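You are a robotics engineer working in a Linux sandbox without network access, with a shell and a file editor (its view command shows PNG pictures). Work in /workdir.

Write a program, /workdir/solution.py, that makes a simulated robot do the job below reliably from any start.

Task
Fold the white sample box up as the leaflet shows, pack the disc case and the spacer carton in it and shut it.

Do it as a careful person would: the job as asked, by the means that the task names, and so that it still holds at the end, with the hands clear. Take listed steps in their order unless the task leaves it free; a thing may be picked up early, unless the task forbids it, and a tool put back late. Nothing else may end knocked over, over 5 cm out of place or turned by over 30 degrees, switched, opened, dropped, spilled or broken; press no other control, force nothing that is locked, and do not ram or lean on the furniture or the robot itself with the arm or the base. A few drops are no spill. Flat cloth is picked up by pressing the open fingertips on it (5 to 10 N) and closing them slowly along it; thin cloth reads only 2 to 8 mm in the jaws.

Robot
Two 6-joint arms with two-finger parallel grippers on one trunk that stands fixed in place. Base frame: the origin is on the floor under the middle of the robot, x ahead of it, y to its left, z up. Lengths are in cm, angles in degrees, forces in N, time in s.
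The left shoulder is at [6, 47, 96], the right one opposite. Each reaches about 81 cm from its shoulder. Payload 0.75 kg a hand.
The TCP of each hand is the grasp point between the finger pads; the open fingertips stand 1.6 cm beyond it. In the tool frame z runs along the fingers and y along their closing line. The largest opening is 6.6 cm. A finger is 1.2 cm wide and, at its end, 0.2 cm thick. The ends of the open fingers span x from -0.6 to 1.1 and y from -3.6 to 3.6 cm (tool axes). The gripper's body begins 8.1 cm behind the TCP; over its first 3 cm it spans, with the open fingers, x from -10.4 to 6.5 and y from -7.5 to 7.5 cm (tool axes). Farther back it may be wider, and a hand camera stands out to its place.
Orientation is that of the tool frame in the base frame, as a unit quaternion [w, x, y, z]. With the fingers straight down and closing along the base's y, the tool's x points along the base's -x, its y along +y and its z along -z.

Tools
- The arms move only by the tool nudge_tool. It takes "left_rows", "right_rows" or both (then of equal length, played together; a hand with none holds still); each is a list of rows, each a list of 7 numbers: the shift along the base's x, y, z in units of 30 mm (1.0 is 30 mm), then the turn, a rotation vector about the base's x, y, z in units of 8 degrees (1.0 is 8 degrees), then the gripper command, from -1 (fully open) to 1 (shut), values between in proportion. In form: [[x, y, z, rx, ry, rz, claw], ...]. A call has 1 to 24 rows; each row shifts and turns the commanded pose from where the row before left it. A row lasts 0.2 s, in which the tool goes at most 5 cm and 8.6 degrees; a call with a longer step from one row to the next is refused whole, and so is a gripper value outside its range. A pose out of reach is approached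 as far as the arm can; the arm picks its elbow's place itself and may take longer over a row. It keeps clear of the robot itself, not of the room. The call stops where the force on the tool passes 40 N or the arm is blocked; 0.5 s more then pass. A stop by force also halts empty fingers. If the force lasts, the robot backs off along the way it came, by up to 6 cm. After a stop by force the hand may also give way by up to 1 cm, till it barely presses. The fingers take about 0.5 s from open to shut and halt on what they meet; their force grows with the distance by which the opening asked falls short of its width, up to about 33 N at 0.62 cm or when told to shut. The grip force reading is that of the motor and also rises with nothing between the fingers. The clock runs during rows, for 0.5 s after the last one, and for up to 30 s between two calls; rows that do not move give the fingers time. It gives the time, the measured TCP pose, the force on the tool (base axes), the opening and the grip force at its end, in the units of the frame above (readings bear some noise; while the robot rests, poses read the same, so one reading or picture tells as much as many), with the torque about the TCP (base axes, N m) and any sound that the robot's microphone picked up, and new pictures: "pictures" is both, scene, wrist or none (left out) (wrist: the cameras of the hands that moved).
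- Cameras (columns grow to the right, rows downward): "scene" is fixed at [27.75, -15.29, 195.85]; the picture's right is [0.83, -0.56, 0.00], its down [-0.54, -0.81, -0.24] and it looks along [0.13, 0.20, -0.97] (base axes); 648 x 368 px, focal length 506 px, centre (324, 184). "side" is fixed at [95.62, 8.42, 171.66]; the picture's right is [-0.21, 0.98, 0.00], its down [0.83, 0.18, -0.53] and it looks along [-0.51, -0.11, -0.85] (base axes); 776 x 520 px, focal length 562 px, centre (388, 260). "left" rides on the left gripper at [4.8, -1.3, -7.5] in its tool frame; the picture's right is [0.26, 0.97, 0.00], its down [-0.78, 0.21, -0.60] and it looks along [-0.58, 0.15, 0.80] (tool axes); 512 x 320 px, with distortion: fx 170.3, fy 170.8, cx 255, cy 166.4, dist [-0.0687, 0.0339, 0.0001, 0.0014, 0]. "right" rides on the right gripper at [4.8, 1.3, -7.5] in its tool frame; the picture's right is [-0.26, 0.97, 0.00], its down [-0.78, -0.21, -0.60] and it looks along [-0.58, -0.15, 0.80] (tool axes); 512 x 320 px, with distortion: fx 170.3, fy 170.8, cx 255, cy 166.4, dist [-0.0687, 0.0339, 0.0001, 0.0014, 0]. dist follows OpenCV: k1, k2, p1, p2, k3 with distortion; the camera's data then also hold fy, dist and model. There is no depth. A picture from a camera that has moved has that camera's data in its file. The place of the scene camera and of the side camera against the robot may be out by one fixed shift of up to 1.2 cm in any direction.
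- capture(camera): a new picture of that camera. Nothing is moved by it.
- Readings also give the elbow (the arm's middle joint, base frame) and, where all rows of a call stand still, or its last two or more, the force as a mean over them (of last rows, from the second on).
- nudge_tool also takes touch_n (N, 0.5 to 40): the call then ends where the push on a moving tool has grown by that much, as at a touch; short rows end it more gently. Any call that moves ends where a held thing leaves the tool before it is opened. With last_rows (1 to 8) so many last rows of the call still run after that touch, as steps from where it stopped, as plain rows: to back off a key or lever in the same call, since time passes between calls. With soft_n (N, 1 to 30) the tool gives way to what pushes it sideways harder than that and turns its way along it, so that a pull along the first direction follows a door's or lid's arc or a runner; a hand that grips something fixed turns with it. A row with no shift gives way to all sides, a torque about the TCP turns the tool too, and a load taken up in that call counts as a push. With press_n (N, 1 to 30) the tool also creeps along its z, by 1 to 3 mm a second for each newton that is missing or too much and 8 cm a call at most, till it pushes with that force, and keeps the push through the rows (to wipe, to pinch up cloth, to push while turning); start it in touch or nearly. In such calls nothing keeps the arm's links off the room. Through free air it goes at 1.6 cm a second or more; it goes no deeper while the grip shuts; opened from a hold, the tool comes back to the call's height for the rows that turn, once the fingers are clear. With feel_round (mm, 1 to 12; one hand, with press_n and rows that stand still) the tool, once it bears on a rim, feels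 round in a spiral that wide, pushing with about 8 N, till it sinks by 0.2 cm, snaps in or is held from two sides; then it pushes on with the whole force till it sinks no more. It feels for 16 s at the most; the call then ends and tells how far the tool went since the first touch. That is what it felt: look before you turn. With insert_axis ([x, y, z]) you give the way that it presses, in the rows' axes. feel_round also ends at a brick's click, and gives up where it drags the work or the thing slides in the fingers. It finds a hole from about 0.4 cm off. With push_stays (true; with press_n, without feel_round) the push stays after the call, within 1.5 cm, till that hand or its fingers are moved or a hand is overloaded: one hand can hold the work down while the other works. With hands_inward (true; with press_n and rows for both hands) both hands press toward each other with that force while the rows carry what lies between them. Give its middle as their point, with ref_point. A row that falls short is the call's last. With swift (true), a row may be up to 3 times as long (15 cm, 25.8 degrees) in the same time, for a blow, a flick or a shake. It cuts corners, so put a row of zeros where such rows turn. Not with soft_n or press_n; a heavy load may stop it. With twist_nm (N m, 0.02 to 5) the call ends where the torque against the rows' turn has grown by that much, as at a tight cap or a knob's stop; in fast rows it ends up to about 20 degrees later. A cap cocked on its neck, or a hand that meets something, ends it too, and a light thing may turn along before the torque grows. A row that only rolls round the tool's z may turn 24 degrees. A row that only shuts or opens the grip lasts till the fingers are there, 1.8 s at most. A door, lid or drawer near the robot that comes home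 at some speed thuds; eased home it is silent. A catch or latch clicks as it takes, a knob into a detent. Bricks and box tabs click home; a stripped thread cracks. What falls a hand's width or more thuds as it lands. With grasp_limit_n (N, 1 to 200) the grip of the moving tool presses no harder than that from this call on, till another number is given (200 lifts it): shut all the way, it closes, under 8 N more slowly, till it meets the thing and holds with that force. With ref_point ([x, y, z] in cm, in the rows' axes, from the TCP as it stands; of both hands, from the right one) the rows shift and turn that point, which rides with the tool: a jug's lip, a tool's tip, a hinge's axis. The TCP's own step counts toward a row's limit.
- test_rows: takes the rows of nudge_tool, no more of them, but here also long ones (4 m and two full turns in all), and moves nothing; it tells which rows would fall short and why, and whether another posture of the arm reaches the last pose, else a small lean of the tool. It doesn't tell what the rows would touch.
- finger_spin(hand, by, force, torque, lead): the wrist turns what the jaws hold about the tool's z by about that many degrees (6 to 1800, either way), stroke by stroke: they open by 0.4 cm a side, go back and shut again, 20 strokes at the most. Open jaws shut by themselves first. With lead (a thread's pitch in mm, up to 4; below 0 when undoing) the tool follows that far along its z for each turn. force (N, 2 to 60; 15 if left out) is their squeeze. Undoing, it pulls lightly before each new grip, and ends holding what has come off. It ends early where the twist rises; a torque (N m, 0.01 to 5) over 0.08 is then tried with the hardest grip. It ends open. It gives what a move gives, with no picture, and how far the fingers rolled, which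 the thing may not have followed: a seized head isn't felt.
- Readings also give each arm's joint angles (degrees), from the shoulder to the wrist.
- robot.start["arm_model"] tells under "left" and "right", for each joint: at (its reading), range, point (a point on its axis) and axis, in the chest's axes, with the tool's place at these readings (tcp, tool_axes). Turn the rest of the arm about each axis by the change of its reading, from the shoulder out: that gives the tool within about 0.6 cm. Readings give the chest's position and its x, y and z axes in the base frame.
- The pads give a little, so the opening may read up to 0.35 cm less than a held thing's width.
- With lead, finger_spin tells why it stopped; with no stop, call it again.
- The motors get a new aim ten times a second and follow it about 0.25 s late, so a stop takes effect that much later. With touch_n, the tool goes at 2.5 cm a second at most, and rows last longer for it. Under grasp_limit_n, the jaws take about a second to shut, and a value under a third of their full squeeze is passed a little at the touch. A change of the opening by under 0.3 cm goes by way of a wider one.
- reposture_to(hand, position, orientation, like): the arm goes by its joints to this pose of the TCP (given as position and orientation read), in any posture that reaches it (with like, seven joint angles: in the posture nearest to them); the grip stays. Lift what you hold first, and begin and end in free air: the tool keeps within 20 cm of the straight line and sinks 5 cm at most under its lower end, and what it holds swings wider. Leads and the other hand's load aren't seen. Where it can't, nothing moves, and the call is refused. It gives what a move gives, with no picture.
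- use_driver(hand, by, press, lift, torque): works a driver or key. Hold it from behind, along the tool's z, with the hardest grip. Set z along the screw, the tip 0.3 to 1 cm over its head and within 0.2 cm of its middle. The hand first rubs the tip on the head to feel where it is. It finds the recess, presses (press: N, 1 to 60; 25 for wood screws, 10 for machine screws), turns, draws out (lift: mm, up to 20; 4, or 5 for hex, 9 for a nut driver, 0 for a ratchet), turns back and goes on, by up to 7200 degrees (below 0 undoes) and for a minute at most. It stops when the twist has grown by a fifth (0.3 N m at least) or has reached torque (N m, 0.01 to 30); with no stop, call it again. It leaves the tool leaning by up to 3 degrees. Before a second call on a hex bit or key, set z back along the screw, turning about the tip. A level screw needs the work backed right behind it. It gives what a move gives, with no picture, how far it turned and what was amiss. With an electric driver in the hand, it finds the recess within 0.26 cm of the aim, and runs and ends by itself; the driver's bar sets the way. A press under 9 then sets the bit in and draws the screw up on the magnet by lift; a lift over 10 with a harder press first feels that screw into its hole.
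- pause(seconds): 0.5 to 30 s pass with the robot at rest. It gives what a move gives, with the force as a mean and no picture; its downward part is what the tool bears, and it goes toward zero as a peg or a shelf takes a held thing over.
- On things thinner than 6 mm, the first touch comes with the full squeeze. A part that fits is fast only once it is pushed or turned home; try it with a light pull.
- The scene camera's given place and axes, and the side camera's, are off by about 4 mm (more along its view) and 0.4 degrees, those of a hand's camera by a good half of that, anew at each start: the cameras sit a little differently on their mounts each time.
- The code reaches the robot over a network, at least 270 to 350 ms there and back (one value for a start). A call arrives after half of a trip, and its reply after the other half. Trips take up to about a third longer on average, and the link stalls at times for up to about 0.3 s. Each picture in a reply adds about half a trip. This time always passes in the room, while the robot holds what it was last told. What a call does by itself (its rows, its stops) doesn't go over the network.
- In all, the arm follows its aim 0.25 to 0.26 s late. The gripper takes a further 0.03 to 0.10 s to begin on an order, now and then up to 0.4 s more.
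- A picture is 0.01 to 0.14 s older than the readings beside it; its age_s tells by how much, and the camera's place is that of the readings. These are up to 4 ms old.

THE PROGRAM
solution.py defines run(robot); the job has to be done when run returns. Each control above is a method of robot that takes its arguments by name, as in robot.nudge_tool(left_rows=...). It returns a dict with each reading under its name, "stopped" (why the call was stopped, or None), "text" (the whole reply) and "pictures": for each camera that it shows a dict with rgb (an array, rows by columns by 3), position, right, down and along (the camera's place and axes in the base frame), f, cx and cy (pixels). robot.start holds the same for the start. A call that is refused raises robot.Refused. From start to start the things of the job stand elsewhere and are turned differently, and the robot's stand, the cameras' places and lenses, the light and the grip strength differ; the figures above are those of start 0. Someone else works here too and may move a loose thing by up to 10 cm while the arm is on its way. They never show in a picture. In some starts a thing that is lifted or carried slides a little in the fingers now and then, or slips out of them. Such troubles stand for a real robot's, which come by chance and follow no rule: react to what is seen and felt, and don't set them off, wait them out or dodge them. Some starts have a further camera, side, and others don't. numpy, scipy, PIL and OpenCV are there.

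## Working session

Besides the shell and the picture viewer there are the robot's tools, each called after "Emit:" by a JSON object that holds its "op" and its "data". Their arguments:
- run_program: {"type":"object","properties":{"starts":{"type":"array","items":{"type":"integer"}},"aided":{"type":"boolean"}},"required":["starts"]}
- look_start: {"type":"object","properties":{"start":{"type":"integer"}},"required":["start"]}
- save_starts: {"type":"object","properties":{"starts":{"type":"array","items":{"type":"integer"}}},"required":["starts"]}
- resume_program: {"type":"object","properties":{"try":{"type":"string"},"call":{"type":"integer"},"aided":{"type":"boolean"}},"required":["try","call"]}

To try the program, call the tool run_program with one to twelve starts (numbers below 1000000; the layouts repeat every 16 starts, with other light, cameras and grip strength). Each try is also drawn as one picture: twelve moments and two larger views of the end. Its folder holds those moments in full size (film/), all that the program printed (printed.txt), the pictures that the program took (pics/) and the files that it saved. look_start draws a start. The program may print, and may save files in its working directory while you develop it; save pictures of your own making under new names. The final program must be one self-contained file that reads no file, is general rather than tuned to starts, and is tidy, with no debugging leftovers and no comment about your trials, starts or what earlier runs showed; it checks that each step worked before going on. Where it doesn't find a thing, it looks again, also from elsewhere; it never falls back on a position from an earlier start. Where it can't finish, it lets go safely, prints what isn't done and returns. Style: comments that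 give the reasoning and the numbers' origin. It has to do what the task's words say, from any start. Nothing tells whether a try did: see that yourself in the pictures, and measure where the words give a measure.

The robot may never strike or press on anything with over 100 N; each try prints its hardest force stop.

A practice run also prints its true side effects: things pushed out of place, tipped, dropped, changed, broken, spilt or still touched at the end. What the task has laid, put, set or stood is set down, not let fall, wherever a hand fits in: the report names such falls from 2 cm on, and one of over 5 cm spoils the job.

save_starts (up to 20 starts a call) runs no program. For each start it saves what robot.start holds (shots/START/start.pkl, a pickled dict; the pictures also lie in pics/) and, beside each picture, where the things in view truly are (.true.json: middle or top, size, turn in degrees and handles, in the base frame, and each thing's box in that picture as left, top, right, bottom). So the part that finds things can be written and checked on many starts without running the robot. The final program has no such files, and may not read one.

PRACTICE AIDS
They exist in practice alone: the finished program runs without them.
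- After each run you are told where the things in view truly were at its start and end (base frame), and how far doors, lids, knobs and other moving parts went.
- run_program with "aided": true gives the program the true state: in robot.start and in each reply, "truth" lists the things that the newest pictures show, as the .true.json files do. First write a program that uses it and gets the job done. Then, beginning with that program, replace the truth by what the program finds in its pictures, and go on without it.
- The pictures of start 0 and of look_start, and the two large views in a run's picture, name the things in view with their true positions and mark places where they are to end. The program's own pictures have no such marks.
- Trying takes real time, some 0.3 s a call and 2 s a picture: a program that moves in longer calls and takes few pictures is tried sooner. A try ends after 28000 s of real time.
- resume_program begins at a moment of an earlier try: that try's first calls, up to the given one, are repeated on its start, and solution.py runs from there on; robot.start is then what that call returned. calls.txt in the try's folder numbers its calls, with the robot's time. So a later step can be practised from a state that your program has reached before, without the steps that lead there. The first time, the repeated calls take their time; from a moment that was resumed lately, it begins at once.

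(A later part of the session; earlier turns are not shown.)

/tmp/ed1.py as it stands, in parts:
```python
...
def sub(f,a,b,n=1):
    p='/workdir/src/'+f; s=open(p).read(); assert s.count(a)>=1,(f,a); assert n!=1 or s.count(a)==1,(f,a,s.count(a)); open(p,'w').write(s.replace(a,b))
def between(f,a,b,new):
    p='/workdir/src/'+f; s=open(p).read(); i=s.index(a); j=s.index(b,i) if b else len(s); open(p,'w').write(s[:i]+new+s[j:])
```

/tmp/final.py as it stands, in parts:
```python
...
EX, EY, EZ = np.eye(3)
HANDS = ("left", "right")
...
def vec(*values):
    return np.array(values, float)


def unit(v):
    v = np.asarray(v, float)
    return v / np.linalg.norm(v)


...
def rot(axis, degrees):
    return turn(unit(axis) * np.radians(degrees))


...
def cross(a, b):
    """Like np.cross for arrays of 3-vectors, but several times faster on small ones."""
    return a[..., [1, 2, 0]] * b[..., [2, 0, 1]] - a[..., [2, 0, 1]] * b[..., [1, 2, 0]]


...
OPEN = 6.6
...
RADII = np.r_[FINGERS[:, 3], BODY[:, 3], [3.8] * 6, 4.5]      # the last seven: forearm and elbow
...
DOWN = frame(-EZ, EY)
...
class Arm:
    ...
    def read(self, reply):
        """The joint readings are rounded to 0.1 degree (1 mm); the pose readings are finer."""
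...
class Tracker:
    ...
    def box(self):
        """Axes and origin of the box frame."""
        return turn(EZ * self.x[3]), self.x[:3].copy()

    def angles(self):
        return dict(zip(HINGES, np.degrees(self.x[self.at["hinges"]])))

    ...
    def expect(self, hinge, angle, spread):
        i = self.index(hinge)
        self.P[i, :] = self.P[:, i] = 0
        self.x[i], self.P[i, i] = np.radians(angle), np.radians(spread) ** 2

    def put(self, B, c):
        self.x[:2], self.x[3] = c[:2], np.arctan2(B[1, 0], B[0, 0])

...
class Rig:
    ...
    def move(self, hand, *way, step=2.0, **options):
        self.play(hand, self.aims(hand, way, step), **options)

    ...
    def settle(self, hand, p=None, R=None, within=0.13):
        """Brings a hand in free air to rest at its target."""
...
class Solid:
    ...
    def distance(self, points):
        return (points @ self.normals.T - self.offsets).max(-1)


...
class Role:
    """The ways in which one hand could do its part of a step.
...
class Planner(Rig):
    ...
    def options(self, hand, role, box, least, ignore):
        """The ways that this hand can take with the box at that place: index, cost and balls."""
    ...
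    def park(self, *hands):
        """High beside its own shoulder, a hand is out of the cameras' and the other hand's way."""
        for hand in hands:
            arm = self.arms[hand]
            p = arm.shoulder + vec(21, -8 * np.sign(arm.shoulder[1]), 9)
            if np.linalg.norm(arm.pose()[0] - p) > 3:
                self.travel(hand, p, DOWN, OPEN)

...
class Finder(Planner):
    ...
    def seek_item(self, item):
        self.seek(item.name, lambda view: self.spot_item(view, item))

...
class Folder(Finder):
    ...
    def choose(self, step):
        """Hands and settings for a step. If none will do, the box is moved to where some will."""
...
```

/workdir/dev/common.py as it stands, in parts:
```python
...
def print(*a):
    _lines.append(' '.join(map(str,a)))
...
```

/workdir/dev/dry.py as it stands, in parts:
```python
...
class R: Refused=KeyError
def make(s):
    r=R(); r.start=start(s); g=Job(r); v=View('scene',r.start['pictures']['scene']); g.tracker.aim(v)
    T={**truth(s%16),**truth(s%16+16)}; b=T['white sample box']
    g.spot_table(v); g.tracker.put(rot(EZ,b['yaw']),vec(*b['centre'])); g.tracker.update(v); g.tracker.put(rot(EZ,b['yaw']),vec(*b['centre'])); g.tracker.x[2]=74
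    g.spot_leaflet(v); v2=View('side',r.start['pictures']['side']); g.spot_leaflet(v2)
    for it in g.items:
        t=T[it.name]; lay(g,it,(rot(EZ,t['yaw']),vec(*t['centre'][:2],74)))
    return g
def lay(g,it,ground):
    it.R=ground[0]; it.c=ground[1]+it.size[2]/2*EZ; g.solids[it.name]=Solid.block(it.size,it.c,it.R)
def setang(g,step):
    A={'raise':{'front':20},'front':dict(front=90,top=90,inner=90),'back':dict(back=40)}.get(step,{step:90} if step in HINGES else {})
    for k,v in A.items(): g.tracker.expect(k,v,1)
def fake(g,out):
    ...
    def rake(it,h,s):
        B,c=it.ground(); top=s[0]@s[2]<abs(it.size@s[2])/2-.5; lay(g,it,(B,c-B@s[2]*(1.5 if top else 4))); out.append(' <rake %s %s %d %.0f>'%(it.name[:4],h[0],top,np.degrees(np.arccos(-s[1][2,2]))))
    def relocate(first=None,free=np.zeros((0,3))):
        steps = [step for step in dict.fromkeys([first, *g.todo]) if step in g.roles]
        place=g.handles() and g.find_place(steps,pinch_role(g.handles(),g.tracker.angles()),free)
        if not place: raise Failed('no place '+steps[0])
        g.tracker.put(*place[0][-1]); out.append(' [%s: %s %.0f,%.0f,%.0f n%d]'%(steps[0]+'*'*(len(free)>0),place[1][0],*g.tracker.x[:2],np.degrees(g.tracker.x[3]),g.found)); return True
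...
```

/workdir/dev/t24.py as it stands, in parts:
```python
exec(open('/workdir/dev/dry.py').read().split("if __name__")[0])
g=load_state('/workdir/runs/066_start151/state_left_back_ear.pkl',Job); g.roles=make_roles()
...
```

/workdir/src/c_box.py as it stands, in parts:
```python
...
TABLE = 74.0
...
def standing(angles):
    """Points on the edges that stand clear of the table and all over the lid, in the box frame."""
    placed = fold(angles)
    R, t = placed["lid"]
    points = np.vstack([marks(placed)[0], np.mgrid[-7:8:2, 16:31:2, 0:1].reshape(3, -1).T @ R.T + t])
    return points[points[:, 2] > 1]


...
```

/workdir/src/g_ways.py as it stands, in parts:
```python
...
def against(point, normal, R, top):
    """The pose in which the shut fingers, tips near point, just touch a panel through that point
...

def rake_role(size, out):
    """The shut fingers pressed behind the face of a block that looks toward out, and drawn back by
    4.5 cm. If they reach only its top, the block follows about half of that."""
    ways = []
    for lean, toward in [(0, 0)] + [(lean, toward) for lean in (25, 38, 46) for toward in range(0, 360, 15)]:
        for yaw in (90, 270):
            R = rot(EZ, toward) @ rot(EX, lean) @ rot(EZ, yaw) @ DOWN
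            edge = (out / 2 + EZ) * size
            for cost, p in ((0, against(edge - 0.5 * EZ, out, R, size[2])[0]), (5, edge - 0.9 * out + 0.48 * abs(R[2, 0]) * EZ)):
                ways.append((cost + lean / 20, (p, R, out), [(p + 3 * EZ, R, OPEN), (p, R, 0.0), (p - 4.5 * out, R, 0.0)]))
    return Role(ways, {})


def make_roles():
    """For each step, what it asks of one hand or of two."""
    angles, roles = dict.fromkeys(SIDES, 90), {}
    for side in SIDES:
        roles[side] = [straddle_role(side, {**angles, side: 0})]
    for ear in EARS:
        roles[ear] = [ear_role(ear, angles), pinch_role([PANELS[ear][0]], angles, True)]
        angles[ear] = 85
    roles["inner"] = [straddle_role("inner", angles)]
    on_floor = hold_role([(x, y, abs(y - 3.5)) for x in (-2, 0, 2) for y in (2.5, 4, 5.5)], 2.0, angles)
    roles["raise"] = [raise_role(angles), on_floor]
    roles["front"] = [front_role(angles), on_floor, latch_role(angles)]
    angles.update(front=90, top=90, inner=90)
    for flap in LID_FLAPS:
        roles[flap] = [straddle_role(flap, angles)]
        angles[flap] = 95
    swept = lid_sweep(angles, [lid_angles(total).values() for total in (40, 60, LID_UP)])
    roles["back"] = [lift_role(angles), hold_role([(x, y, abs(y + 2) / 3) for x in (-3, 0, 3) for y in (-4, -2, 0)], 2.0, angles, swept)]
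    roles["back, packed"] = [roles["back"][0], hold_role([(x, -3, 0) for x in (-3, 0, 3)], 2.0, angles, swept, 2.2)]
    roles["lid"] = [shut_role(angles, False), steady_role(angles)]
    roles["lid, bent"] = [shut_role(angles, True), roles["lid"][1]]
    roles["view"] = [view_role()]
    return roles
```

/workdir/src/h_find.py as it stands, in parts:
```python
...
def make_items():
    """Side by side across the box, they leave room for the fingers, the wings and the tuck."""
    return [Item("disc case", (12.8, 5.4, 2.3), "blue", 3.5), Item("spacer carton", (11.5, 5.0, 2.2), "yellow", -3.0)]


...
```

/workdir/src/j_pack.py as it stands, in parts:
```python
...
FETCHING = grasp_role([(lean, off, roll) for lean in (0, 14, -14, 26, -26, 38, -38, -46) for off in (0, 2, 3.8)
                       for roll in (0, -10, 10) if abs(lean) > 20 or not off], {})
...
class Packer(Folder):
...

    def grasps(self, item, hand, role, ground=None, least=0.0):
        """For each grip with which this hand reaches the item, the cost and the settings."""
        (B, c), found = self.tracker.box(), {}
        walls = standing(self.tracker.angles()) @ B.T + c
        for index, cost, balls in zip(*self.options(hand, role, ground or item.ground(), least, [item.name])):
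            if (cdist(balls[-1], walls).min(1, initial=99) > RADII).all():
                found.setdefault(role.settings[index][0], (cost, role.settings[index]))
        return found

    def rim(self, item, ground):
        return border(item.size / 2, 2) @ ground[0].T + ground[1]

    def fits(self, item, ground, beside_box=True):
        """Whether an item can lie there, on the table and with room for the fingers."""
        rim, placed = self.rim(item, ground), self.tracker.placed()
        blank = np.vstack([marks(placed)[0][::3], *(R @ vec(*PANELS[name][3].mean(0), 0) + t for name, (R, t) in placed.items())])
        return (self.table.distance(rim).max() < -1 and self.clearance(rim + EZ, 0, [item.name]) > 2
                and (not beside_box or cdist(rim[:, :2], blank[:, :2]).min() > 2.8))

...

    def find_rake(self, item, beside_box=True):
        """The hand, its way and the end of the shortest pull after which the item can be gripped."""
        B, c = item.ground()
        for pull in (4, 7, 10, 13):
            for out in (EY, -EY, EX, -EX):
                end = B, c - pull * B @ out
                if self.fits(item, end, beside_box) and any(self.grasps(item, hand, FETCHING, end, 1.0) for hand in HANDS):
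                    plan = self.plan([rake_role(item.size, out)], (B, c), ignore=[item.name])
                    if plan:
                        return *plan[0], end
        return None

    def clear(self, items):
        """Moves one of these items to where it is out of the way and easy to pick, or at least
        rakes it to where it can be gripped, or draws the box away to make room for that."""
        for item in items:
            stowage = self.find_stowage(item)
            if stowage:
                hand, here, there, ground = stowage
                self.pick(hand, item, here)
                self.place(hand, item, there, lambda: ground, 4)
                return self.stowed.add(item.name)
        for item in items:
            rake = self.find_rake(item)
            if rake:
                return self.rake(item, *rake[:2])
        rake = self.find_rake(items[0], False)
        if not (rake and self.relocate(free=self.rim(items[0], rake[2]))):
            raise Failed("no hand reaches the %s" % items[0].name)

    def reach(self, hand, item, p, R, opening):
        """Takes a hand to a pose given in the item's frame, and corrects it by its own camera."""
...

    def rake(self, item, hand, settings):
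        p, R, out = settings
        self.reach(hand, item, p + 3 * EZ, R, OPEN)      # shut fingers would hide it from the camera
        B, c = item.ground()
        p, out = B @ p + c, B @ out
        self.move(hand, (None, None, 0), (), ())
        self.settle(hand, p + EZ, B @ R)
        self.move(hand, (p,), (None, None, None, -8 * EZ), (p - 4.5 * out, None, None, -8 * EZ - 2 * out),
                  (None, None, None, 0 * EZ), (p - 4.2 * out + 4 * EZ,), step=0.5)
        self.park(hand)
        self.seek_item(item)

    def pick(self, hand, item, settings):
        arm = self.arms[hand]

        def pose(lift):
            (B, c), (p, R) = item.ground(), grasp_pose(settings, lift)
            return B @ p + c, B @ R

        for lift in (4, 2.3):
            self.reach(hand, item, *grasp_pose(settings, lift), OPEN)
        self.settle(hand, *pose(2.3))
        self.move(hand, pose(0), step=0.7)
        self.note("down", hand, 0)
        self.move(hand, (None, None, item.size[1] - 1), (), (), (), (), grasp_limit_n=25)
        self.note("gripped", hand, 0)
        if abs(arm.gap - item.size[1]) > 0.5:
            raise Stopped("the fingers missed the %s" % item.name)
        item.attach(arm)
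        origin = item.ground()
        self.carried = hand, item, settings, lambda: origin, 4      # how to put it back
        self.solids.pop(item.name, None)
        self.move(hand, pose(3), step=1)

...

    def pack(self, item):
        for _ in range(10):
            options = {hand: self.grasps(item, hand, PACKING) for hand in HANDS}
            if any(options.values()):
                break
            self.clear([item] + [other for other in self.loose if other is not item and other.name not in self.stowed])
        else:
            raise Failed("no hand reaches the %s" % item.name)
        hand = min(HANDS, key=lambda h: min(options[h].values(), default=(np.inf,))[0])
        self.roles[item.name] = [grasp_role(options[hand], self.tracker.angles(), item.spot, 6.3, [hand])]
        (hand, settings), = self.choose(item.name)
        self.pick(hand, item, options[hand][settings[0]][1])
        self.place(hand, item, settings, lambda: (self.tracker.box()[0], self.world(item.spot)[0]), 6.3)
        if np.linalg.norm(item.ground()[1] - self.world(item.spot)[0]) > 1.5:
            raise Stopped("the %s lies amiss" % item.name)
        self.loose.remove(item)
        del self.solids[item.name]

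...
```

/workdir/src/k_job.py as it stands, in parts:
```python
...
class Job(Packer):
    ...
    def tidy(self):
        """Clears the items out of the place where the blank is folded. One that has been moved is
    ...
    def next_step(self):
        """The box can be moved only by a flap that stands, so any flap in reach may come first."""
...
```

```bash
cd /workdir; cp -r src bak/src_1525; python3 - <<'EOF'
exec(open('/tmp/ed1.py').read())
import inspect
print(open('/tmp/ed1.py').read())
s=open('/workdir/src/g_ways.py').read()
a=s.index('def rake_role('); b=s.index('def make_roles(')
s=s[:a]+'''def rake_role(size, out, hooks):
    """The shut fingers pressed behind the face of a block that looks toward out, and drawn back by
    4.5 cm. Where they cannot hook it so, they press on its top. The block then follows about half
    of the stroke, which has to end before they slide off."""
    spots = [((out / 2 + EZ) * size - 0.5 * EZ, 4.5)] if hooks else [
        (spot, min(4.5, 2 * np.min((size / 2 + np.sign(out) * spot - 0.5)[:2] / (np.abs(out[:2]) + 1e-9))))
        for x in np.linspace(-1, 1, 5) for y in (-1, 0, 1) for spot in [vec(x, y, 0) * (size / 2 - 1.1) + size[2] * EZ]]
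    ways = []
    for lean, toward in [(0, 0)] + [(lean, toward) for lean in (25, 38, 46, 56)[:4 - hooks] for toward in range(0, 360, 15)]:
        for yaw in (90, 270):
            R = rot(EZ, toward) @ rot(EX, lean) @ rot(EZ, yaw) @ DOWN
            for spot, stroke in spots:
                p = against(spot, out, R, size[2])[0] if hooks else spot + 0.48 * abs(R[2, 0]) * EZ
                ways.append((lean / 20 - stroke + np.linalg.norm(cross(spot, out)[2]) / 4, (p, R, stroke * out),
                             [(p + 3 * EZ, R, OPEN), (p, R, 0.0), (p - stroke * out, R, 0.0)]))
    return Role(ways, {})


'''+s[b:]
s=s.replace('np.linalg.norm(cross(spot, out)[2]) / 4','abs(cross(spot, out)[2]) / 4')
open('/workdir/src/g_ways.py','w').write(s)

s=open('/workdir/src/j_pack.py').read()
a=s.index('    def grasps('); b=s.index('    def rim(')
s=s[:a]+'''    def ways_to(self, item, hand, role, ground=None, least=0.0, beside_box=True):
        """The ways in which this hand reaches the item, cheapest first: cost, settings and balls."""
        B, c = self.tracker.box()
        walls = standing(self.tracker.angles()) @ B.T + c
        for index, cost, balls in zip(*self.options(hand, role, ground or item.ground(), least, [item.name])):
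            if not beside_box or (cdist(balls[-1], walls).min(1, initial=99) > RADII).all():
                yield cost, role.settings[index], balls[-1]

    def grasps(self, *arguments):
        """For each grip among those ways, the least cost and its settings."""
        found = {}
        for cost, settings, _ in self.ways_to(*arguments):
            found.setdefault(settings[0], (cost, settings))
        return found

'''+s[b:]
a=s.index('    def find_rake('); b=s.index('    def clear(')
s=s[:a]+'''    def find_rake(self, item, beside_box=True):
        """The hand and its way for the shortest pull after which the item can be gripped, and the
        points that the two of them need free."""
        B, c = item.ground()
        for hooks in (True, False):
            rakes = {}
            for pull, angle in ((pull, angle) for pull in range(4, 20, 3) for angle in range(0, 360, 90 if hooks else 30)):
                out = rot(EZ, angle) @ EX
                end = B, c - pull * B @ out
                if self.fits(item, end, beside_box) and any(self.grasps(item, hand, FETCHING, end, 1.0, beside_box) for hand in HANDS):
                    if angle not in rakes:
                        role = rake_role(item.size, out.round(9), hooks)
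                        rakes[angle] = [(hand, *way) for hand in HANDS for way in self.ways_to(item, hand, role, None, 0, beside_box)]
                    if rakes[angle]:
                        hand, _, settings, balls = min(rakes[angle], key=lambda rake: rake[1])
                        return hand, settings, np.vstack([self.rim(item, end), balls[balls[:, 2] - RADII < TABLE + 6]])
        return None

'''+s[b:]
s=s.replace("self.relocate(free=self.rim(items[0], rake[2]))","self.relocate(free=rake[2])")
s=s.replace('''        p, R, out = settings
''','''        p, R, stroke = settings
''').replace('''        p, out = B @ p + c, B @ out
''','''        p, stroke = B @ p + c, B @ stroke
''').replace('''(p - 4.5 * out, None, None, -8 * EZ - 2 * out),
                  (None, None, None, 0 * EZ), (p - 4.2 * out + 4 * EZ,), step=0.5)''','''(p - stroke, None, None, -8 * EZ - 2 * unit(stroke)),
                  (None, None, None, 0 * EZ), (p - 0.93 * stroke + 4 * EZ,), step=0.5)''')
open('/workdir/src/j_pack.py','w').write(s)
s=open('/workdir/dev/dry.py').read()
s=s.replace("top=s[0]@s[2]<abs(it.size@s[2])/2-.5; lay(g,it,(B,c-B@s[2]*(1.5 if top else 4)))","top=(np.abs(s[0])<it.size/2-.5)[:2].all(); lay(g,it,(B,c-B@s[2]*(.4 if top else .9)))")
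open('/workdir/dev/dry.py','w').write(s)
EOF
cat > /tmp/reach.py <<'EOF'
import sys; args=sys.argv[1:]; sys.argv=['x']
__name__='m'
exec(open('/workdir/dev/dry.py').read())
import copy
for s in map(int,args):
    g=make(s); out=[]; fake(g,out)
    while g.todo[0]!='disc case':
        g.tidy(); step=g.next_step(); g.choose(step); setang(g,step); g.todo.remove(step)
    g.tracker.expect('back',26,1)
    x0=g.tracker.x.copy(); G0=[it.ground() for it in g.items]; st0=set(g.stowed)
    print(s,'box',x0[:2],np.degrees(x0[3]).round(),[it.c[:2] for it in g.items])
    for k,it in enumerate(g.items):
        near=min(g.arms.values(),key=lambda a:np.linalg.norm(a.shoulder-G0[k][1]))
        if np.linalg.norm((near.shoulder-G0[k][1])[:2])<58: continue
        for d,a in [(10,-50),(10,0),(10,50),(7,0),(7,65)]:
            g.tracker.x=x0.copy(); g.stowed=set(st0)-{it.name}; g.loose=list(g.items[k:]); g.todo=[i.name for i in g.items[k:]]+['lid']
            for i,G in zip(g.items,G0): lay(g,i,G)
            if k: del g.solids['disc case']
            ground=G0[k][0],G0[k][1]+d*rot(EZ,a)@unit((G0[k][1]-near.shoulder)*[1,1,0])
            if not g.fits(it,ground): continue
            lay(g,it,ground); out.clear(); t=time.time()
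            for tries in range(3):
                try: g.pack(it); res='ok'; break
                except Failed as e: res='FAIL %s'%e
            print('  ',it.name[:4],d,a,ground[1][:2].round(),'%.0f'%min(np.linalg.norm((a_.shoulder-ground[1])[:2]) for a_ in g.arms.values()),res,''.join(out).replace('rake spac','R').replace('rake disc','R')[:260],'%.0fs'%(time.time()-t),flush=True)
EOF
(timeout 560 python3 /tmp/reach.py 10 0 6 > /tmp/r1.txt 2>&1 &  timeout 560 python3 /tmp/reach.py 1 3 4 > /tmp/r2.txt 2>&1; wait); cat /tmp/r1.txt /tmp/r2.txt
```

```text
import re
def sub(f,a,b,n=1):
    p='/workdir/src/'+f; s=open(p).read(); assert s.count(a)>=1,(f,a); assert n!=1 or s.count(a)==1,(f,a,s.count(a)); open(p,'w').write(s.replace(a,b))
def between(f,a,b,new):
    p='/workdir/src/'+f; s=open(p).read(); i=s.index(a); j=s.index(b,i) if b else len(s); open(p,'w').write(s[:i]+new+s[j:])

10 box [46.2  0.2] 22.0 [array([ 67., -28.]), array([ 65.3, -11.7])]
   disc 10 0 [ 77. -25.] 74 ok  <R r 1 38> <R r 1 38> <disc r (38, 3.8, 10)->69,-24,15 a6> <disc r (-25, 0, 0)> 1s
   disc 7 0 [ 74. -26.] 71 ok  <disc r (38, 2, 10)->69,-26,0 a7> <disc r (25, 0, 0)> 0s
   spac 10 -50 [ 75. -15.] 76 ok  <R r 1 46> <R r 1 46> <R r 1 46> <R r 1 56> <R r 1 38> <R r 1 38> <R r 1 38> <R r 1 38> <R r 0 38> <spac r (14, 0, 10)->61,-14,75 a1> <spac r (-25, 0, 0)> 2s
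   spac 10 0 [74. -7.] 79 FAIL no hand reaches the spacer carton  3s
   spac 10 50 [67. -2.] 76 ok  <R r 1 46> <R r 1 46> <R r 1 46> <R r 1 46> <R l 1 56> <R l 1 46> <R l 0 38> <R r 1 38> <R r 1 38> <R r 1 38> <R r 1 38> <R r 1 38> <R r 1 38> <spac r (26, 3.8, 10)->63,-12,15 a1> <spac r (-25, 0, 0)> 3s
   spac 7 0 [71. -8.] 76 ok  <R r 1 46> <R r 1 46> <R r 1 46> <R r 1 56> <R r 1 38> <R r 1 38> <R r 1 38> <spac r (26, 3.8, 10)->63,-12,15 a1> <spac r (-25, 0, 0)> 2s
   spac 7 65 [65. -5.] 72 FAIL no hand reaches the spacer carton  <R r 1 38> <R r 1 38> <R r 0 38> <R r 0 38> <R r 1 38> <R r 0 38> <R l 0 38> <R r 0 38> <R l 0 38> <R r 0 38> <R l 0 38> <R r 0 38> <R l 0 38> <R r 0 38> <R l 0 38> <R r 0 38> <R l 0 38> <R r 0 38> <R l 0 38> <R r 0 38> <R l 0 38> <R r 0 38> <R l 0 38> <R r 0 2s
0 box [43.7 -1. ] 8.0 [array([ 63., -18.]), array([65.5, 12.3])]
   disc 10 0 [ 72. -13.] 74 ok  <spac l (-26, 2, 0)->63,12,135 a1> <R r 1 38> <R r 1 38> <R r 1 38> <disc r (38, 3.8, 10)->63,-14,15 a0> <disc r (18, 0, 0)> 2s
   disc 10 50 [65. -8.] 71 ok  <disc r (-38, 2, -10)->63,-12,30 a0> <disc r (-25, 0, 0)> 0s
   disc 7 0 [ 69. -15.] 71 ok  <spac l (-26, 2, 0)->63,12,135 a1> <R r 1 38> <R r 1 38> <disc r (-26, 3.8, -10)->63,-12,30 a0> <disc r (-25, 0, 0)> 1s
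   disc 7 65 [ 63. -11.] 67 ok  <disc r (38, 0, 0)->63,-12,15 a0> <disc r (25, 0, 0)> 0s
   spac 10 -50 [67.  2.] 76 ok  <spac l (-46, 3.8, -10)->59,10,105 a-1> [spacer carton: r 44,1,8 n2] <spac l (25, 0, 0)> 2s
   spac 10 0 [74.  7.] 79 FAIL no hand reaches the spacer carton  3s
   spac 10 50 [75. 16.] 76 ok  <spac l (-46, 3.8, 10)->63,14,120 a2> [spacer carton: r 44,1,8 n2] <spac l (25, 0, 0)> 1s
   spac 7 0 [72.  9.] 76 ok  <spac l (-46, 3.8, -10)->59,10,105 a-1> [spacer carton: r 44,1,8 n2] <spac l (25, 0, 0)> 2s
   spac 7 65 [71. 16.] 72 ok  <spac l (-38, 2, 0)->65,16,135 a3> [spacer carton: r 44,1,8 n2] <spac l (25, 0, 0)> 1s
6 box [34.9 -2.3] 9.0 [array([ 67., -28.]), array([ 65., -16.])]
   spac 7 65 [65. -9.] 70 ok  <spac r (38, 0, 0)->63,-12,15 a1> <spac r (-25, 0, 0)> 0s
1 box [35. -2.] 9.0 [array([ 63., -30.]), array([ 68.9, -15.9])]
   spac 10 0 [ 78. -11.] 80 FAIL no hand reaches the spacer carton  2s
   spac 10 50 [71. -6.] 77 FAIL no hand reaches the spacer carton  3s
   spac 7 0 [ 75. -13.] 77 FAIL no hand reaches the spacer carton  3s
   spac 7 65 [69. -9.] 73 ok  <R r 1 46> <R r 0 46> <R r 0 46> <spac l (-46, 3.8, 10)->39,54,75 a13> <spac l (10, 0, 0)> 5s
3 box [43.3 -0.3] 9.0 [array([ 67., -20.]), array([66.6, 15.8])]
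   disc 10 50 [ 70. -10.] 74 ok  <disc r (38, 3.8, 0)->63,-12,15 a0> <disc r (25, 0, 0)> 0s
   disc 7 65 [ 67. -13.] 70 ok  <disc r (38, 0, 0)->65,-16,15 a2> <disc r (25, 0, 0)> 0s
   spac 10 -50 [69.  6.] 75 ok  <R l 1 56> <R l 1 46> <R l 1 38> <R l 1 38> <R l 0 46> <spac l (26, 0, -10)->61,12,120 a-0> <spac l (30, 0, 0)> 1s
   spac 10 0 [75. 11.] 78 FAIL no hand reaches the spacer carton  3s
   spac 10 50 [76. 20.] 75 ok  <R l 1 46> <R l 1 56> <R l 1 46> <R l 1 38> <R l 1 38> <R l 0 38> <spac l (-26, 0, 10)->65,22,0 a3> <spac l (30, 0, 0)> 2s
   spac 7 0 [73. 13.] 75 ok  <R l 1 46> <R l 1 38> <R l 1 56> <R l 1 38> <R l 1 38> <R l 1 38> <R l 0 38> <spac l (-26, 0, 10)->63,18,0 a1> [spacer carton: r 41,-0,9 n2] <spac l (-25, 0, 0)> 2s
   spac 7 65 [72. 20.] 71 ok  <R l 1 38> <R l 1 38> <R l 1 38> <R l 0 38> <spac l (-26, 0, 10)->63,22,0 a1> [spacer carton: r 41,-0,9 n2] <spac l (-25, 0, 0)> 2s
4 box [ 34.3 -12.3] -12.0 [array([64.8, 14.3]), array([ 61., -32.])]
   disc 10 -50 [67.  4.] 74 ok  <disc l (-38, 3.8, 10)->27,42,120 a0> <disc l (-18, 0, 0)> 3s
   disc 10 0 [74.  9.] 77 ok  <R l 1 46> <R l 1 46> <R l 1 38> <R l 1 46> <disc l (-38, 3.8, 10)->27,42,120 a0> <disc l (-18, 0, 0)> 4s
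   disc 7 0 [71. 11.] 74 ok  <disc l (-38, 3.8, 10)->27,42,120 a0> <disc l (-18, 0, 0)> 3s
   disc 7 65 [70. 18.] 71 ok  <R l 1 56> <R l 1 56> <R l 1 46> <R l 1 56> <R l 1 46> <R l 1 38> <disc l (-26, 2, 10)->63,12,150 a0> [disc case: r 36,-8,-5 n2] <disc l (-25, 0, 0)> 3s
```

```bash
cd /workdir; python3 - <<'EOF'
exec(open('/tmp/ed1.py').read())
between('g_ways.py','def rake_role(','def make_roles(','''def rake_role(size, out, hooks):
    """The shut fingers pressed behind the face of a block that looks toward out, and drawn back by
    4.5 cm. Where they cannot hook it so, they press on its top. The block then follows about half
    of the stroke, which has to end before they slide off, and the hand rights itself as it comes
    nearer, lest its wrist become straight."""
    spots = [((out / 2 + EZ) * size - 0.5 * EZ, 4.5)] if hooks else [
        (spot, min(4.5, 2 * np.min((size / 2 + np.sign(out) * spot - 0.5)[:2] / (np.abs(out[:2]) + 1e-9))))
        for x in np.linspace(-1, 1, 5) for y in (-1, 0, 1) for spot in [vec(x, y, 0) * (size / 2 - 1.1) + size[2] * EZ]]
    ways = []
    for lean, toward in [(0, 0)] + [(lean, toward) for lean in (25, 38, 46, 52)[:4 - hooks] for toward in range(0, 360, 15)]:
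        for yaw in (90, 270):
            R, R_end = (rot(EZ, toward) @ rot(EX, a) @ rot(EZ, yaw) @ DOWN for a in (lean, lean if hooks else min(lean, 41)))
            for spot, stroke in spots:
                p = against(spot, out, R, size[2])[0] if hooks else spot + 0.48 * abs(R[2, 0]) * EZ
                poses = [(p + 3 * EZ, R, OPEN), (p, R, 0.0), (p - stroke * out, R_end, 0.0)]
                ways.append((lean / 20 - stroke + abs(cross(spot, out)[2]) / 4, poses, poses))
    return Role(ways, {})


''')
between('j_pack.py','    def find_rake(','    def clear(','''    def find_rake(self, item, beside_box=True):
        """The pull of the fewest strokes after which the item can be gripped: the hand, its poses,
        and the points that hand and item need free. A hand pulls only toward itself, so that it
        also reaches the next stroke."""
        (B, c), rakes = item.ground(), {}
        pulls = [(pull * (2 - hooks), pull, hooks, angle) for pull in range(4, 20, 3) for hooks in (True, False)
                 for angle in range(0, 360, 90 if hooks else 30)]
        for _, pull, hooks, angle in sorted(pulls):
            out = (rot(EZ, angle) @ EX).round(9)
            end = B, c - pull * B @ out
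            if self.fits(item, end, beside_box) and any(self.grasps(item, hand, FETCHING, end, 1.0, beside_box) for hand in HANDS):
                if (hooks, angle) not in rakes:
                    role = rake_role(item.size, out, hooks)
                    rakes[hooks, angle] = [(hand, *way) for hand, arm in self.arms.items() if unit(c - arm.shoulder) @ B @ out > 0.3
                                           for way in self.ways_to(item, hand, role, None, 0, beside_box)]
                if rakes[hooks, angle]:
                    hand, _, poses, balls = min(rakes[hooks, angle], key=lambda rake: rake[1])
                    return hand, poses, np.vstack([self.rim(item, end), balls[balls[:, 2] - RADII < TABLE + 6]])
        return None

''')
between('j_pack.py','    def rake(','    def pick(','''    def rake(self, item, hand, poses):
        self.reach(hand, item, *poses[0])       # with open fingers: shut ones would hide it from the camera
        B, c = item.ground()
        (p, R), (end, R_end) = ((B @ p + c, B @ R) for p, R, _ in poses[1:])
        self.move(hand, (None, None, 0), (), ())
        self.settle(hand, p + EZ, R)
        self.move(hand, (p,), (None, None, None, -8 * EZ), (end, R_end, None, -8 * EZ + 2 * unit(end - p)),
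                  (None, None, None, 0 * EZ), (end + 0.3 * unit(p - end) + 4 * EZ,), step=0.5)
        self.park(hand)
        self.seek_item(item)

''')
sub('j_pack.py','''    def pack(self, item):
        for _ in range(10):''','''    def pack(self, item):
        for _ in range(20):''')
s=open('/workdir/dev/dry.py').read()
a=s.index("        B,c=it.ground(); top="); b=s.index("    def relocate(")
s=s[:a]+"        B,c=it.ground(); top=(np.abs(s[1][0])<it.size/2-.5)[:2].all(); lay(g,it,(B,c+B@(s[2][0]-s[1][0])*(.4 if top else .9))); out.append(' <rake %s %s %d %.0f>'%(it.name[:4],h[0],top,np.degrees(np.arccos(-s[1][1][2,2]))))\n"+s[b:]
open('/workdir/dev/dry.py','w').write(s)
EOF
sed -i 's/\[:260\]/.replace("<R ","").replace(" 1 ","t").replace(" 0 ","h").replace(">","")[:200]/' /tmp/reach.py
(timeout 560 python3 /tmp/reach.py 10 0 6 > /tmp/r1.txt 2>&1 &  timeout 560 python3 /tmp/reach.py 1 3 4 > /tmp/r2.txt 2>&1; wait); cat /tmp/r1.txt /tmp/r2.txt | grep -v "ok  <[sd]"
```

```text
10 box [46.2  0.2] 22.0 [array([ 67., -28.]), array([ 65.3, -11.7])]
   disc 10 0 [ 77. -25.] 74 ok  rt38 rt38 <disc r (38, 3.8, 10)-69,-24,15 a6 <disc r (-25, 0, 0) 1s
   spac 10 -50 [ 75. -15.] 76 ok  rt46 rt52 rt46 rt46 rt38 rt38 rt38 <spac r (26, 3.8, 10)-63,-14,0 a1 <spac r (-25, 0, 0) 2s
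   spac 10 0 [74. -7.] 79 FAIL no hand reaches the spacer carton  3s
   spac 10 50 [67. -2.] 76 ok  rt46 rt46 rt46 rt46 rt38 rt38 <spac r (-38, 3.8, -10)-63,-12,15 a1 <spac r (-25, 0, 0) 2s
   spac 7 0 [71. -8.] 76 ok  rt46 rt46 rt52 rt46 rt38 rt38 rh46 <spac r (26, 2, 10)-65,-16,15 a3 <spac r (-25, 0, 0) 1s
   spac 7 65 [65. -5.] 72 ok  rt38 rt38 rt38 <spac r (26, 3.8, 10)-63,-12,15 a1 <spac r (-25, 0, 0) 1s
0 box [43.7 -1. ] 8.0 [array([ 63., -18.]), array([65.5, 12.3])]
   spac 10 0 [74.  7.] 79 FAIL no hand reaches the spacer carton  3s
6 box [34.9 -2.3] 9.0 [array([ 67., -28.]), array([ 65., -16.])]
1 box [35. -2.] 9.0 [array([ 63., -30.]), array([ 68.9, -15.9])]
   spac 10 0 [ 78. -11.] 80 FAIL no hand reaches the spacer carton  2s
   spac 10 50 [71. -6.] 77 FAIL no hand reaches the spacer carton  3s
   spac 7 0 [ 75. -13.] 77 FAIL no hand reaches the spacer carton  2s
   spac 7 65 [69. -9.] 73 ok  rt46 rt46 rt46 rt38 lt46 lt46 lt46 lt46 <spac l (38, 3.8, -10)-27,38,60 a0 <spac l (10, 0, 0) 5s
3 box [43.3 -0.3] 9.0 [array([ 67., -20.]), array([66.6, 15.8])]
   spac 10 -50 [69.  6.] 75 ok  lt46 lt46 lt38 lt38 lt38 <spac l (-26, 3.8, 10)-63,12,135 a1 <spac l (30, 0, 0) 1s
   spac 10 0 [75. 11.] 78 FAIL no hand reaches the spacer carton  3s
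   spac 10 50 [76. 20.] 75 ok  lt46 lt46 lt46 lt46 lt38 lh38 <spac l (-26, 0, 10)-65,22,0 a3 <spac l (30, 0, 0) 2s
   spac 7 0 [73. 13.] 75 ok  lt46 lt46 lt46 lt46 lt38 lh38 <spac l (-26, 0, 10)-63,18,0 a1 [spacer carton: r 41,-0,9 n2] <spac l (-25, 0, 0) 2s
   spac 7 65 [72. 20.] 71 ok  lt38 lt38 lt38 lh38 <spac l (-26, 0, 10)-63,22,0 a1 [spacer carton: r 41,-0,9 n2] <spac l (-25, 0, 0) 2s
4 box [ 34.3 -12.3] -12.0 [array([64.8, 14.3]), array([ 61., -32.])]
   disc 10 0 [74.  9.] 77 ok  lt46 lt46 lt38 lt46 <disc l (-38, 3.8, 10)-27,42,120 a0 <disc l (-18, 0, 0) 4s
   disc 7 65 [70. 18.] 71 FAIL no hand reaches the disc case  1s
```

```bash
cd /workdir; cat > /tmp/reach2.py <<'EOF'
import sys; args=sys.argv[1:]; sys.argv=['x']
__name__='m'
exec(open('/workdir/dev/dry.py').read())
for s,k,xy,box in [(4,0,(69.7,18.3),(34.3,-12.3,-12)),(1,1,(71,-6),(35,-2,9)),(1,1,(75,-13),(35,-2,9)),(3,1,(75,11),(43.3,-.3,9))]:
    g=make(s); it=g.items[k]
    for step in g.todo[:g.todo.index('disc case')]: setang(g,step)
    g.tracker.expect('back',26,1); g.tracker.put(rot(EZ,box[2]),vec(*box[:2],74)); lay(g,it,(it.R,vec(*xy,74))); B,c=it.ground()
    if k: del g.solids['disc case']
    print(s,xy,it.yaw(),{n:so.distance(c).round(1) for n,so in g.solids.items()})
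    for angle in range(0,360,30):
        out=(rot(EZ,angle)@EX).round(9); hands=[h for h,a in g.arms.items() if unit(c-a.shoulder)@B@out>0.3]
        if not hands: continue
        role=rake_role(it.size,out,False)
        print('  ',(B@out)[:2],[(p,int(g.fits(it,(B,c-p*B@out))),sum(len(g.grasps(it,h,FETCHING,(B,c-p*B@out),1.0)) for h in HANDS)) for p in range(4,20,3)],[(h,[len(list(g.ways_to(it,h,role,None,l))) for l in (0,-.5,-1,-2)]) for h in hands])
EOF
python3 /tmp/reach2.py
```

```text
4 (69.7, 18.3) -39.0 {'platform': np.float64(49.7), 'beam': np.float64(53.7), 'column': np.float64(58.7), 'wall 0': np.float64(38.3), 'wall 2': np.float64(18.7), 'wall 4': np.float64(88.0), 'leaflet': np.float64(11.0), 'disc case': np.float64(0.0), 'spacer carton': np.float64(19.3)}
   [ 0.78 -0.63] [(4, 0, 0), (7, 0, 0), (10, 0, 0), (13, 0, 0), (16, 0, 0), (19, 0, 0)] [('left', [0, 0, 4, 6])]
   [ 0.99 -0.16] [(4, 0, 0), (7, 0, 0), (10, 0, 0), (13, 0, 0), (16, 0, 0), (19, 0, 0)] [('left', [0, 2, 6, 31]), ('right', [0, 0, 0, 0])]
   [0.93 0.36] [(4, 1, 0), (7, 1, 0), (10, 0, 0), (13, 0, 0), (16, 0, 0), (19, 0, 0)] [('left', [2, 4, 15, 53]), ('right', [0, 0, 0, 0])]
   [0.63 0.78] [(4, 1, 0), (7, 1, 0), (10, 1, 1), (13, 1, 6), (16, 1, 6), (19, 1, 2)] [('right', [0, 0, 0, 0])]
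   [0.16 0.99] [(4, 1, 0), (7, 1, 0), (10, 1, 1), (13, 1, 1), (16, 1, 0), (19, 1, 0)] [('right', [0, 0, 0, 0])]
   [-0.36  0.93] [(4, 1, 0), (7, 1, 0), (10, 1, 0), (13, 0, 0), (16, 0, 0), (19, 0, 0)] [('right', [0, 0, 0, 0])]
   [ 0.36 -0.93] [(4, 0, 0), (7, 0, 0), (10, 0, 0), (13, 0, 0), (16, 0, 0), (19, 0, 0)] [('left', [0, 0, 0, 8])]
1 (71, -6) 115.0 {'platform': np.float64(51.0), 'beam': np.float64(55.0), 'column': np.float64(60.0), 'wall 0': np.float64(19.1), 'leaflet': np.float64(15.7), 'spacer carton': np.float64(0.0)}
   [-0.09 -1.  ] [(4, 1, 0), (7, 1, 0), (10, 1, 0), (13, 0, 0), (16, 0, 0), (19, 0, 0)] [('left', [0, 0, 0, 0])]
   [ 0.42 -0.91] [(4, 1, 0), (7, 1, 0), (10, 0, 0), (13, 0, 0), (16, 0, 0), (19, 0, 0)] [('left', [0, 0, 0, 0])]
   [ 0.82 -0.57] [(4, 1, 0), (7, 1, 0), (10, 1, 2), (13, 1, 11), (16, 1, 26), (19, 1, 32)] [('left', [0, 0, 0, 0]), ('right', [0, 0, 0, 0])]
   [ 1.   -0.09] [(4, 1, 0), (7, 1, 0), (10, 1, 0), (13, 1, 3), (16, 1, 13), (19, 1, 29)] [('left', [0, 0, 0, 0]), ('right', [0, 0, 0, 1])]
   [0.91 0.42] [(4, 1, 0), (7, 1, 0), (10, 1, 0), (13, 1, 0), (16, 1, 14), (19, 1, 36)] [('left', [0, 0, 0, 0]), ('right', [0, 0, 0, 1])]
   [0.57 0.82] [(4, 1, 0), (7, 1, 0), (10, 1, 0), (13, 1, 0), (16, 1, 2), (19, 1, 14)] [('right', [0, 0, 0, 1])]
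   [0.09 1.  ] [(4, 1, 0), (7, 1, 0), (10, 1, 0), (13, 1, 0), (16, 1, 0), (19, 0, 0)] [('right', [0, 0, 0, 1])]
1 (75, -13) 115.0 {'platform': np.float64(55.0), 'beam': np.float64(59.0), 'column': np.float64(64.0), 'wall 0': np.float64(11.3), 'leaflet': np.float64(23.4), 'spacer carton': np.float64(0.0)}
   [-0.09 -1.  ] [(4, 1, 0), (7, 1, 0), (10, 1, 0), (13, 1, 0), (16, 1, 0), (19, 1, 0)] [('left', [0, 0, 0, 0])]
   [ 0.42 -0.91] [(4, 1, 0), (7, 1, 0), (10, 1, 0), (13, 1, 0), (16, 1, 0), (19, 0, 0)] [('left', [0, 0, 0, 0])]
   [ 0.82 -0.57] [(4, 1, 0), (7, 1, 0), (10, 1, 0), (13, 1, 0), (16, 1, 0), (19, 1, 6)] [('left', [0, 0, 0, 0]), ('right', [0, 0, 0, 0])]
   [ 1.   -0.09] [(4, 1, 0), (7, 1, 0), (10, 1, 0), (13, 1, 0), (16, 1, 0), (19, 1, 11)] [('left', [0, 0, 0, 0]), ('right', [0, 0, 0, 0])]
   [0.91 0.42] [(4, 1, 0), (7, 1, 0), (10, 1, 0), (13, 1, 0), (16, 1, 8), (19, 1, 23)] [('left', [0, 0, 0, 0]), ('right', [0, 0, 0, 0])]
   [0.57 0.82] [(4, 1, 0), (7, 1, 0), (10, 1, 0), (13, 1, 0), (16, 1, 0), (19, 0, 8)] [('right', [0, 0, 0, 0])]
   [0.09 1.  ] [(4, 1, 0), (7, 0, 0), (10, 0, 0), (13, 0, 0), (16, 0, 0), (19, 0, 0)] [('right', [0, 0, 0, 0])]
3 (75, 11) -91.0 {'platform': np.float64(55.0), 'beam': np.float64(59.0), 'column': np.float64(64.0), 'wall 1': np.float64(26.2), 'wall 7': np.float64(24.0), 'leaflet': np.float64(28.6), 'spacer carton': np.float64(0.0)}
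   [-0.02 -1.  ] [(4, 1, 0), (7, 1, 0), (10, 1, 0), (13, 1, 0), (16, 1, 0), (19, 1, 0)] [('left', [0, 0, 0, 1])]
   [ 0.48 -0.87] [(4, 1, 0), (7, 1, 0), (10, 1, 0), (13, 1, 0), (16, 1, 0), (19, 1, 0)] [('left', [0, 0, 0, 5])]
   [ 0.86 -0.52] [(4, 1, 0), (7, 1, 0), (10, 1, 0), (13, 1, 7), (16, 1, 9), (19, 1, 11)] [('left', [0, 0, 2, 6]), ('right', [0, 0, 0, 0])]
   [ 1.   -0.02] [(4, 1, 0), (7, 1, 0), (10, 1, 0), (13, 1, 9), (16, 1, 24), (19, 0, 20)] [('left', [0, 0, 0, 4]), ('right', [0, 0, 0, 0])]
   [0.87 0.48] [(4, 1, 0), (7, 1, 0), (10, 1, 0), (13, 1, 0), (16, 1, 0), (19, 0, 3)] [('left', [0, 0, 0, 2]), ('right', [0, 0, 0, 0])]
   [0.52 0.86] [(4, 1, 0), (7, 1, 0), (10, 1, 0), (13, 1, 0), (16, 1, 0), (19, 1, 0)] [('right', [0, 0, 0, 0])]
   [0.02 1.  ] [(4, 1, 0), (7, 1, 0), (10, 1, 0), (13, 1, 0), (16, 1, 0), (19, 1, 0)] [('right', [0, 0, 0, 0])]
```

```bash
cd /workdir; ls; ls bak; cmp solution.py bak/final_1.py && echo same; wc -l src/*; diff -r src bak/src_1525
```

```text
bak
dev
pics
runs
shots
solution.py
src
start0
final_1.py
src_0432
src_0453
src_0600
src_0717
src_0810
src_1030
src_1055
src_1136
src_1300
src_1358
src_1400
src_1525
same
    63 src/a_base.py
   176 src/b_arm.py
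   129 src/c_box.py
   374 src/d_vision.py
   118 src/e_rig.py
   184 src/f_plan.py
   319 src/g_ways.py
   341 src/h_find.py
   469 src/i_fold.py
   311 src/j_pack.py
   120 src/k_job.py
  2604 total
diff -r src/g_ways.py bak/src_1525/g_ways.py
278c278
< def rake_role(size, out, hooks):
---
> def rake_role(size, out):
280,285c280
<     4.5 cm. Where they cannot hook it so, they press on its top. The block then follows about half
<     of the stroke, which has to end before they slide off, and the hand rights itself as it comes
<     nearer, lest its wrist become straight."""
<     spots = [((out / 2 + EZ) * size - 0.5 * EZ, 4.5)] if hooks else [
<         (spot, min(4.5, 2 * np.min((size / 2 + np.sign(out) * spot - 0.5)[:2] / (np.abs(out[:2]) + 1e-9))))
<         for x in np.linspace(-1, 1, 5) for y in (-1, 0, 1) for spot in [vec(x, y, 0) * (size / 2 - 1.1) + size[2] * EZ]]
---
>     4.5 cm. If they reach only its top, the block follows about half of that."""
287c282
<     for lean, toward in [(0, 0)] + [(lean, toward) for lean in (25, 38, 46, 52)[:4 - hooks] for toward in range(0, 360, 15)]:
---
>     for lean, toward in [(0, 0)] + [(lean, toward) for lean in (25, 38, 46) for toward in range(0, 360, 15)]:
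289,293c284,287
<             R, R_end = (rot(EZ, toward) @ rot(EX, a) @ rot(EZ, yaw) @ DOWN for a in (lean, lean if hooks else min(lean, 41)))
<             for spot, stroke in spots:
<                 p = against(spot, out, R, size[2])[0] if hooks else spot + 0.48 * abs(R[2, 0]) * EZ
<                 poses = [(p + 3 * EZ, R, OPEN), (p, R, 0.0), (p - stroke * out, R_end, 0.0)]
<                 ways.append((lean / 20 - stroke + abs(cross(spot, out)[2]) / 4, poses, poses))
---
>             R = rot(EZ, toward) @ rot(EX, lean) @ rot(EZ, yaw) @ DOWN
>             edge = (out / 2 + EZ) * size
>             for cost, p in ((0, against(edge - 0.5 * EZ, out, R, size[2])[0]), (5, edge - 0.9 * out + 0.48 * abs(R[2, 0]) * EZ)):
>                 ways.append((cost + lean / 20, (p, R, out), [(p + 3 * EZ, R, OPEN), (p, R, 0.0), (p - 4.5 * out, R, 0.0)]))
diff -r src/j_pack.py bak/src_1525/j_pack.py
69,71c69,71
<     def ways_to(self, item, hand, role, ground=None, least=0.0, beside_box=True):
<         """The ways in which this hand reaches the item, cheapest first: cost, settings and balls."""
<         B, c = self.tracker.box()
---
>     def grasps(self, item, hand, role, ground=None, least=0.0):
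>         """For each grip with which this hand reaches the item, the cost and the settings."""
>         (B, c), found = self.tracker.box(), {}
74,81c74,75
<             if not beside_box or (cdist(balls[-1], walls).min(1, initial=99) > RADII).all():
<                 yield cost, role.settings[index], balls[-1]
< 
<     def grasps(self, *arguments):
<         """For each grip among those ways, the least cost and its settings."""
<         found = {}
<         for cost, settings, _ in self.ways_to(*arguments):
<             found.setdefault(settings[0], (cost, settings))
---
>             if (cdist(balls[-1], walls).min(1, initial=99) > RADII).all():
>                 found.setdefault(role.settings[index][0], (cost, role.settings[index]))
115,131c109,117
<         """The pull of the fewest strokes after which the item can be gripped: the hand, its poses,
<         and the points that hand and item need free. A hand pulls only toward itself, so that it
<         also reaches the next stroke."""
<         (B, c), rakes = item.ground(), {}
<         pulls = [(pull * (2 - hooks), pull, hooks, angle) for pull in range(4, 20, 3) for hooks in (True, False)
<                  for angle in range(0, 360, 90 if hooks else 30)]
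<         for _, pull, hooks, angle in sorted(pulls):
<             out = (rot(EZ, angle) @ EX).round(9)
<             end = B, c - pull * B @ out
<             if self.fits(item, end, beside_box) and any(self.grasps(item, hand, FETCHING, end, 1.0, beside_box) for hand in HANDS):
<                 if (hooks, angle) not in rakes:
<                     role = rake_role(item.size, out, hooks)
<                     rakes[hooks, angle] = [(hand, *way) for hand, arm in self.arms.items() if unit(c - arm.shoulder) @ B @ out > 0.3
<                                            for way in self.ways_to(item, hand, role, None, 0, beside_box)]
<                 if rakes[hooks, angle]:
<                     hand, _, poses, balls = min(rakes[hooks, angle], key=lambda rake: rake[1])
<                     return hand, poses, np.vstack([self.rim(item, end), balls[balls[:, 2] - RADII < TABLE + 6]])
---
>         """The hand, its way and the end of the shortest pull after which the item can be gripped."""
>         B, c = item.ground()
>         for pull in (4, 7, 10, 13):
>             for out in (EY, -EY, EX, -EX):
>                 end = B, c - pull * B @ out
>                 if self.fits(item, end, beside_box) and any(self.grasps(item, hand, FETCHING, end, 1.0) for hand in HANDS):
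>                     plan = self.plan([rake_role(item.size, out)], (B, c), ignore=[item.name])
>                     if plan:
>                         return *plan[0], end
149c135
<         if not (rake and self.relocate(free=rake[2])):
---
>         if not (rake and self.relocate(free=self.rim(items[0], rake[2]))):
164,165c150,152
<     def rake(self, item, hand, poses):
<         self.reach(hand, item, *poses[0])       # with open fingers: shut ones would hide it from the camera
---
>     def rake(self, item, hand, settings):
>         p, R, out = settings
>         self.reach(hand, item, p + 3 * EZ, R, OPEN)      # shut fingers would hide it from the camera
167c154
<         (p, R), (end, R_end) = ((B @ p + c, B @ R) for p, R, _ in poses[1:])
---
>         p, out = B @ p + c, B @ out
169,171c156,158
<         self.settle(hand, p + EZ, R)
<         self.move(hand, (p,), (None, None, None, -8 * EZ), (end, R_end, None, -8 * EZ + 2 * unit(end - p)),
<                   (None, None, None, 0 * EZ), (end + 0.3 * unit(p - end) + 4 * EZ,), step=0.5)
---
>         self.settle(hand, p + EZ, B @ R)
>         self.move(hand, (p,), (None, None, None, -8 * EZ), (p - 4.5 * out, None, None, -8 * EZ - 2 * out),
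>                   (None, None, None, 0 * EZ), (p - 4.2 * out + 4 * EZ,), step=0.5)
224c211
<         for _ in range(20):
---
>         for _ in range(10):
```

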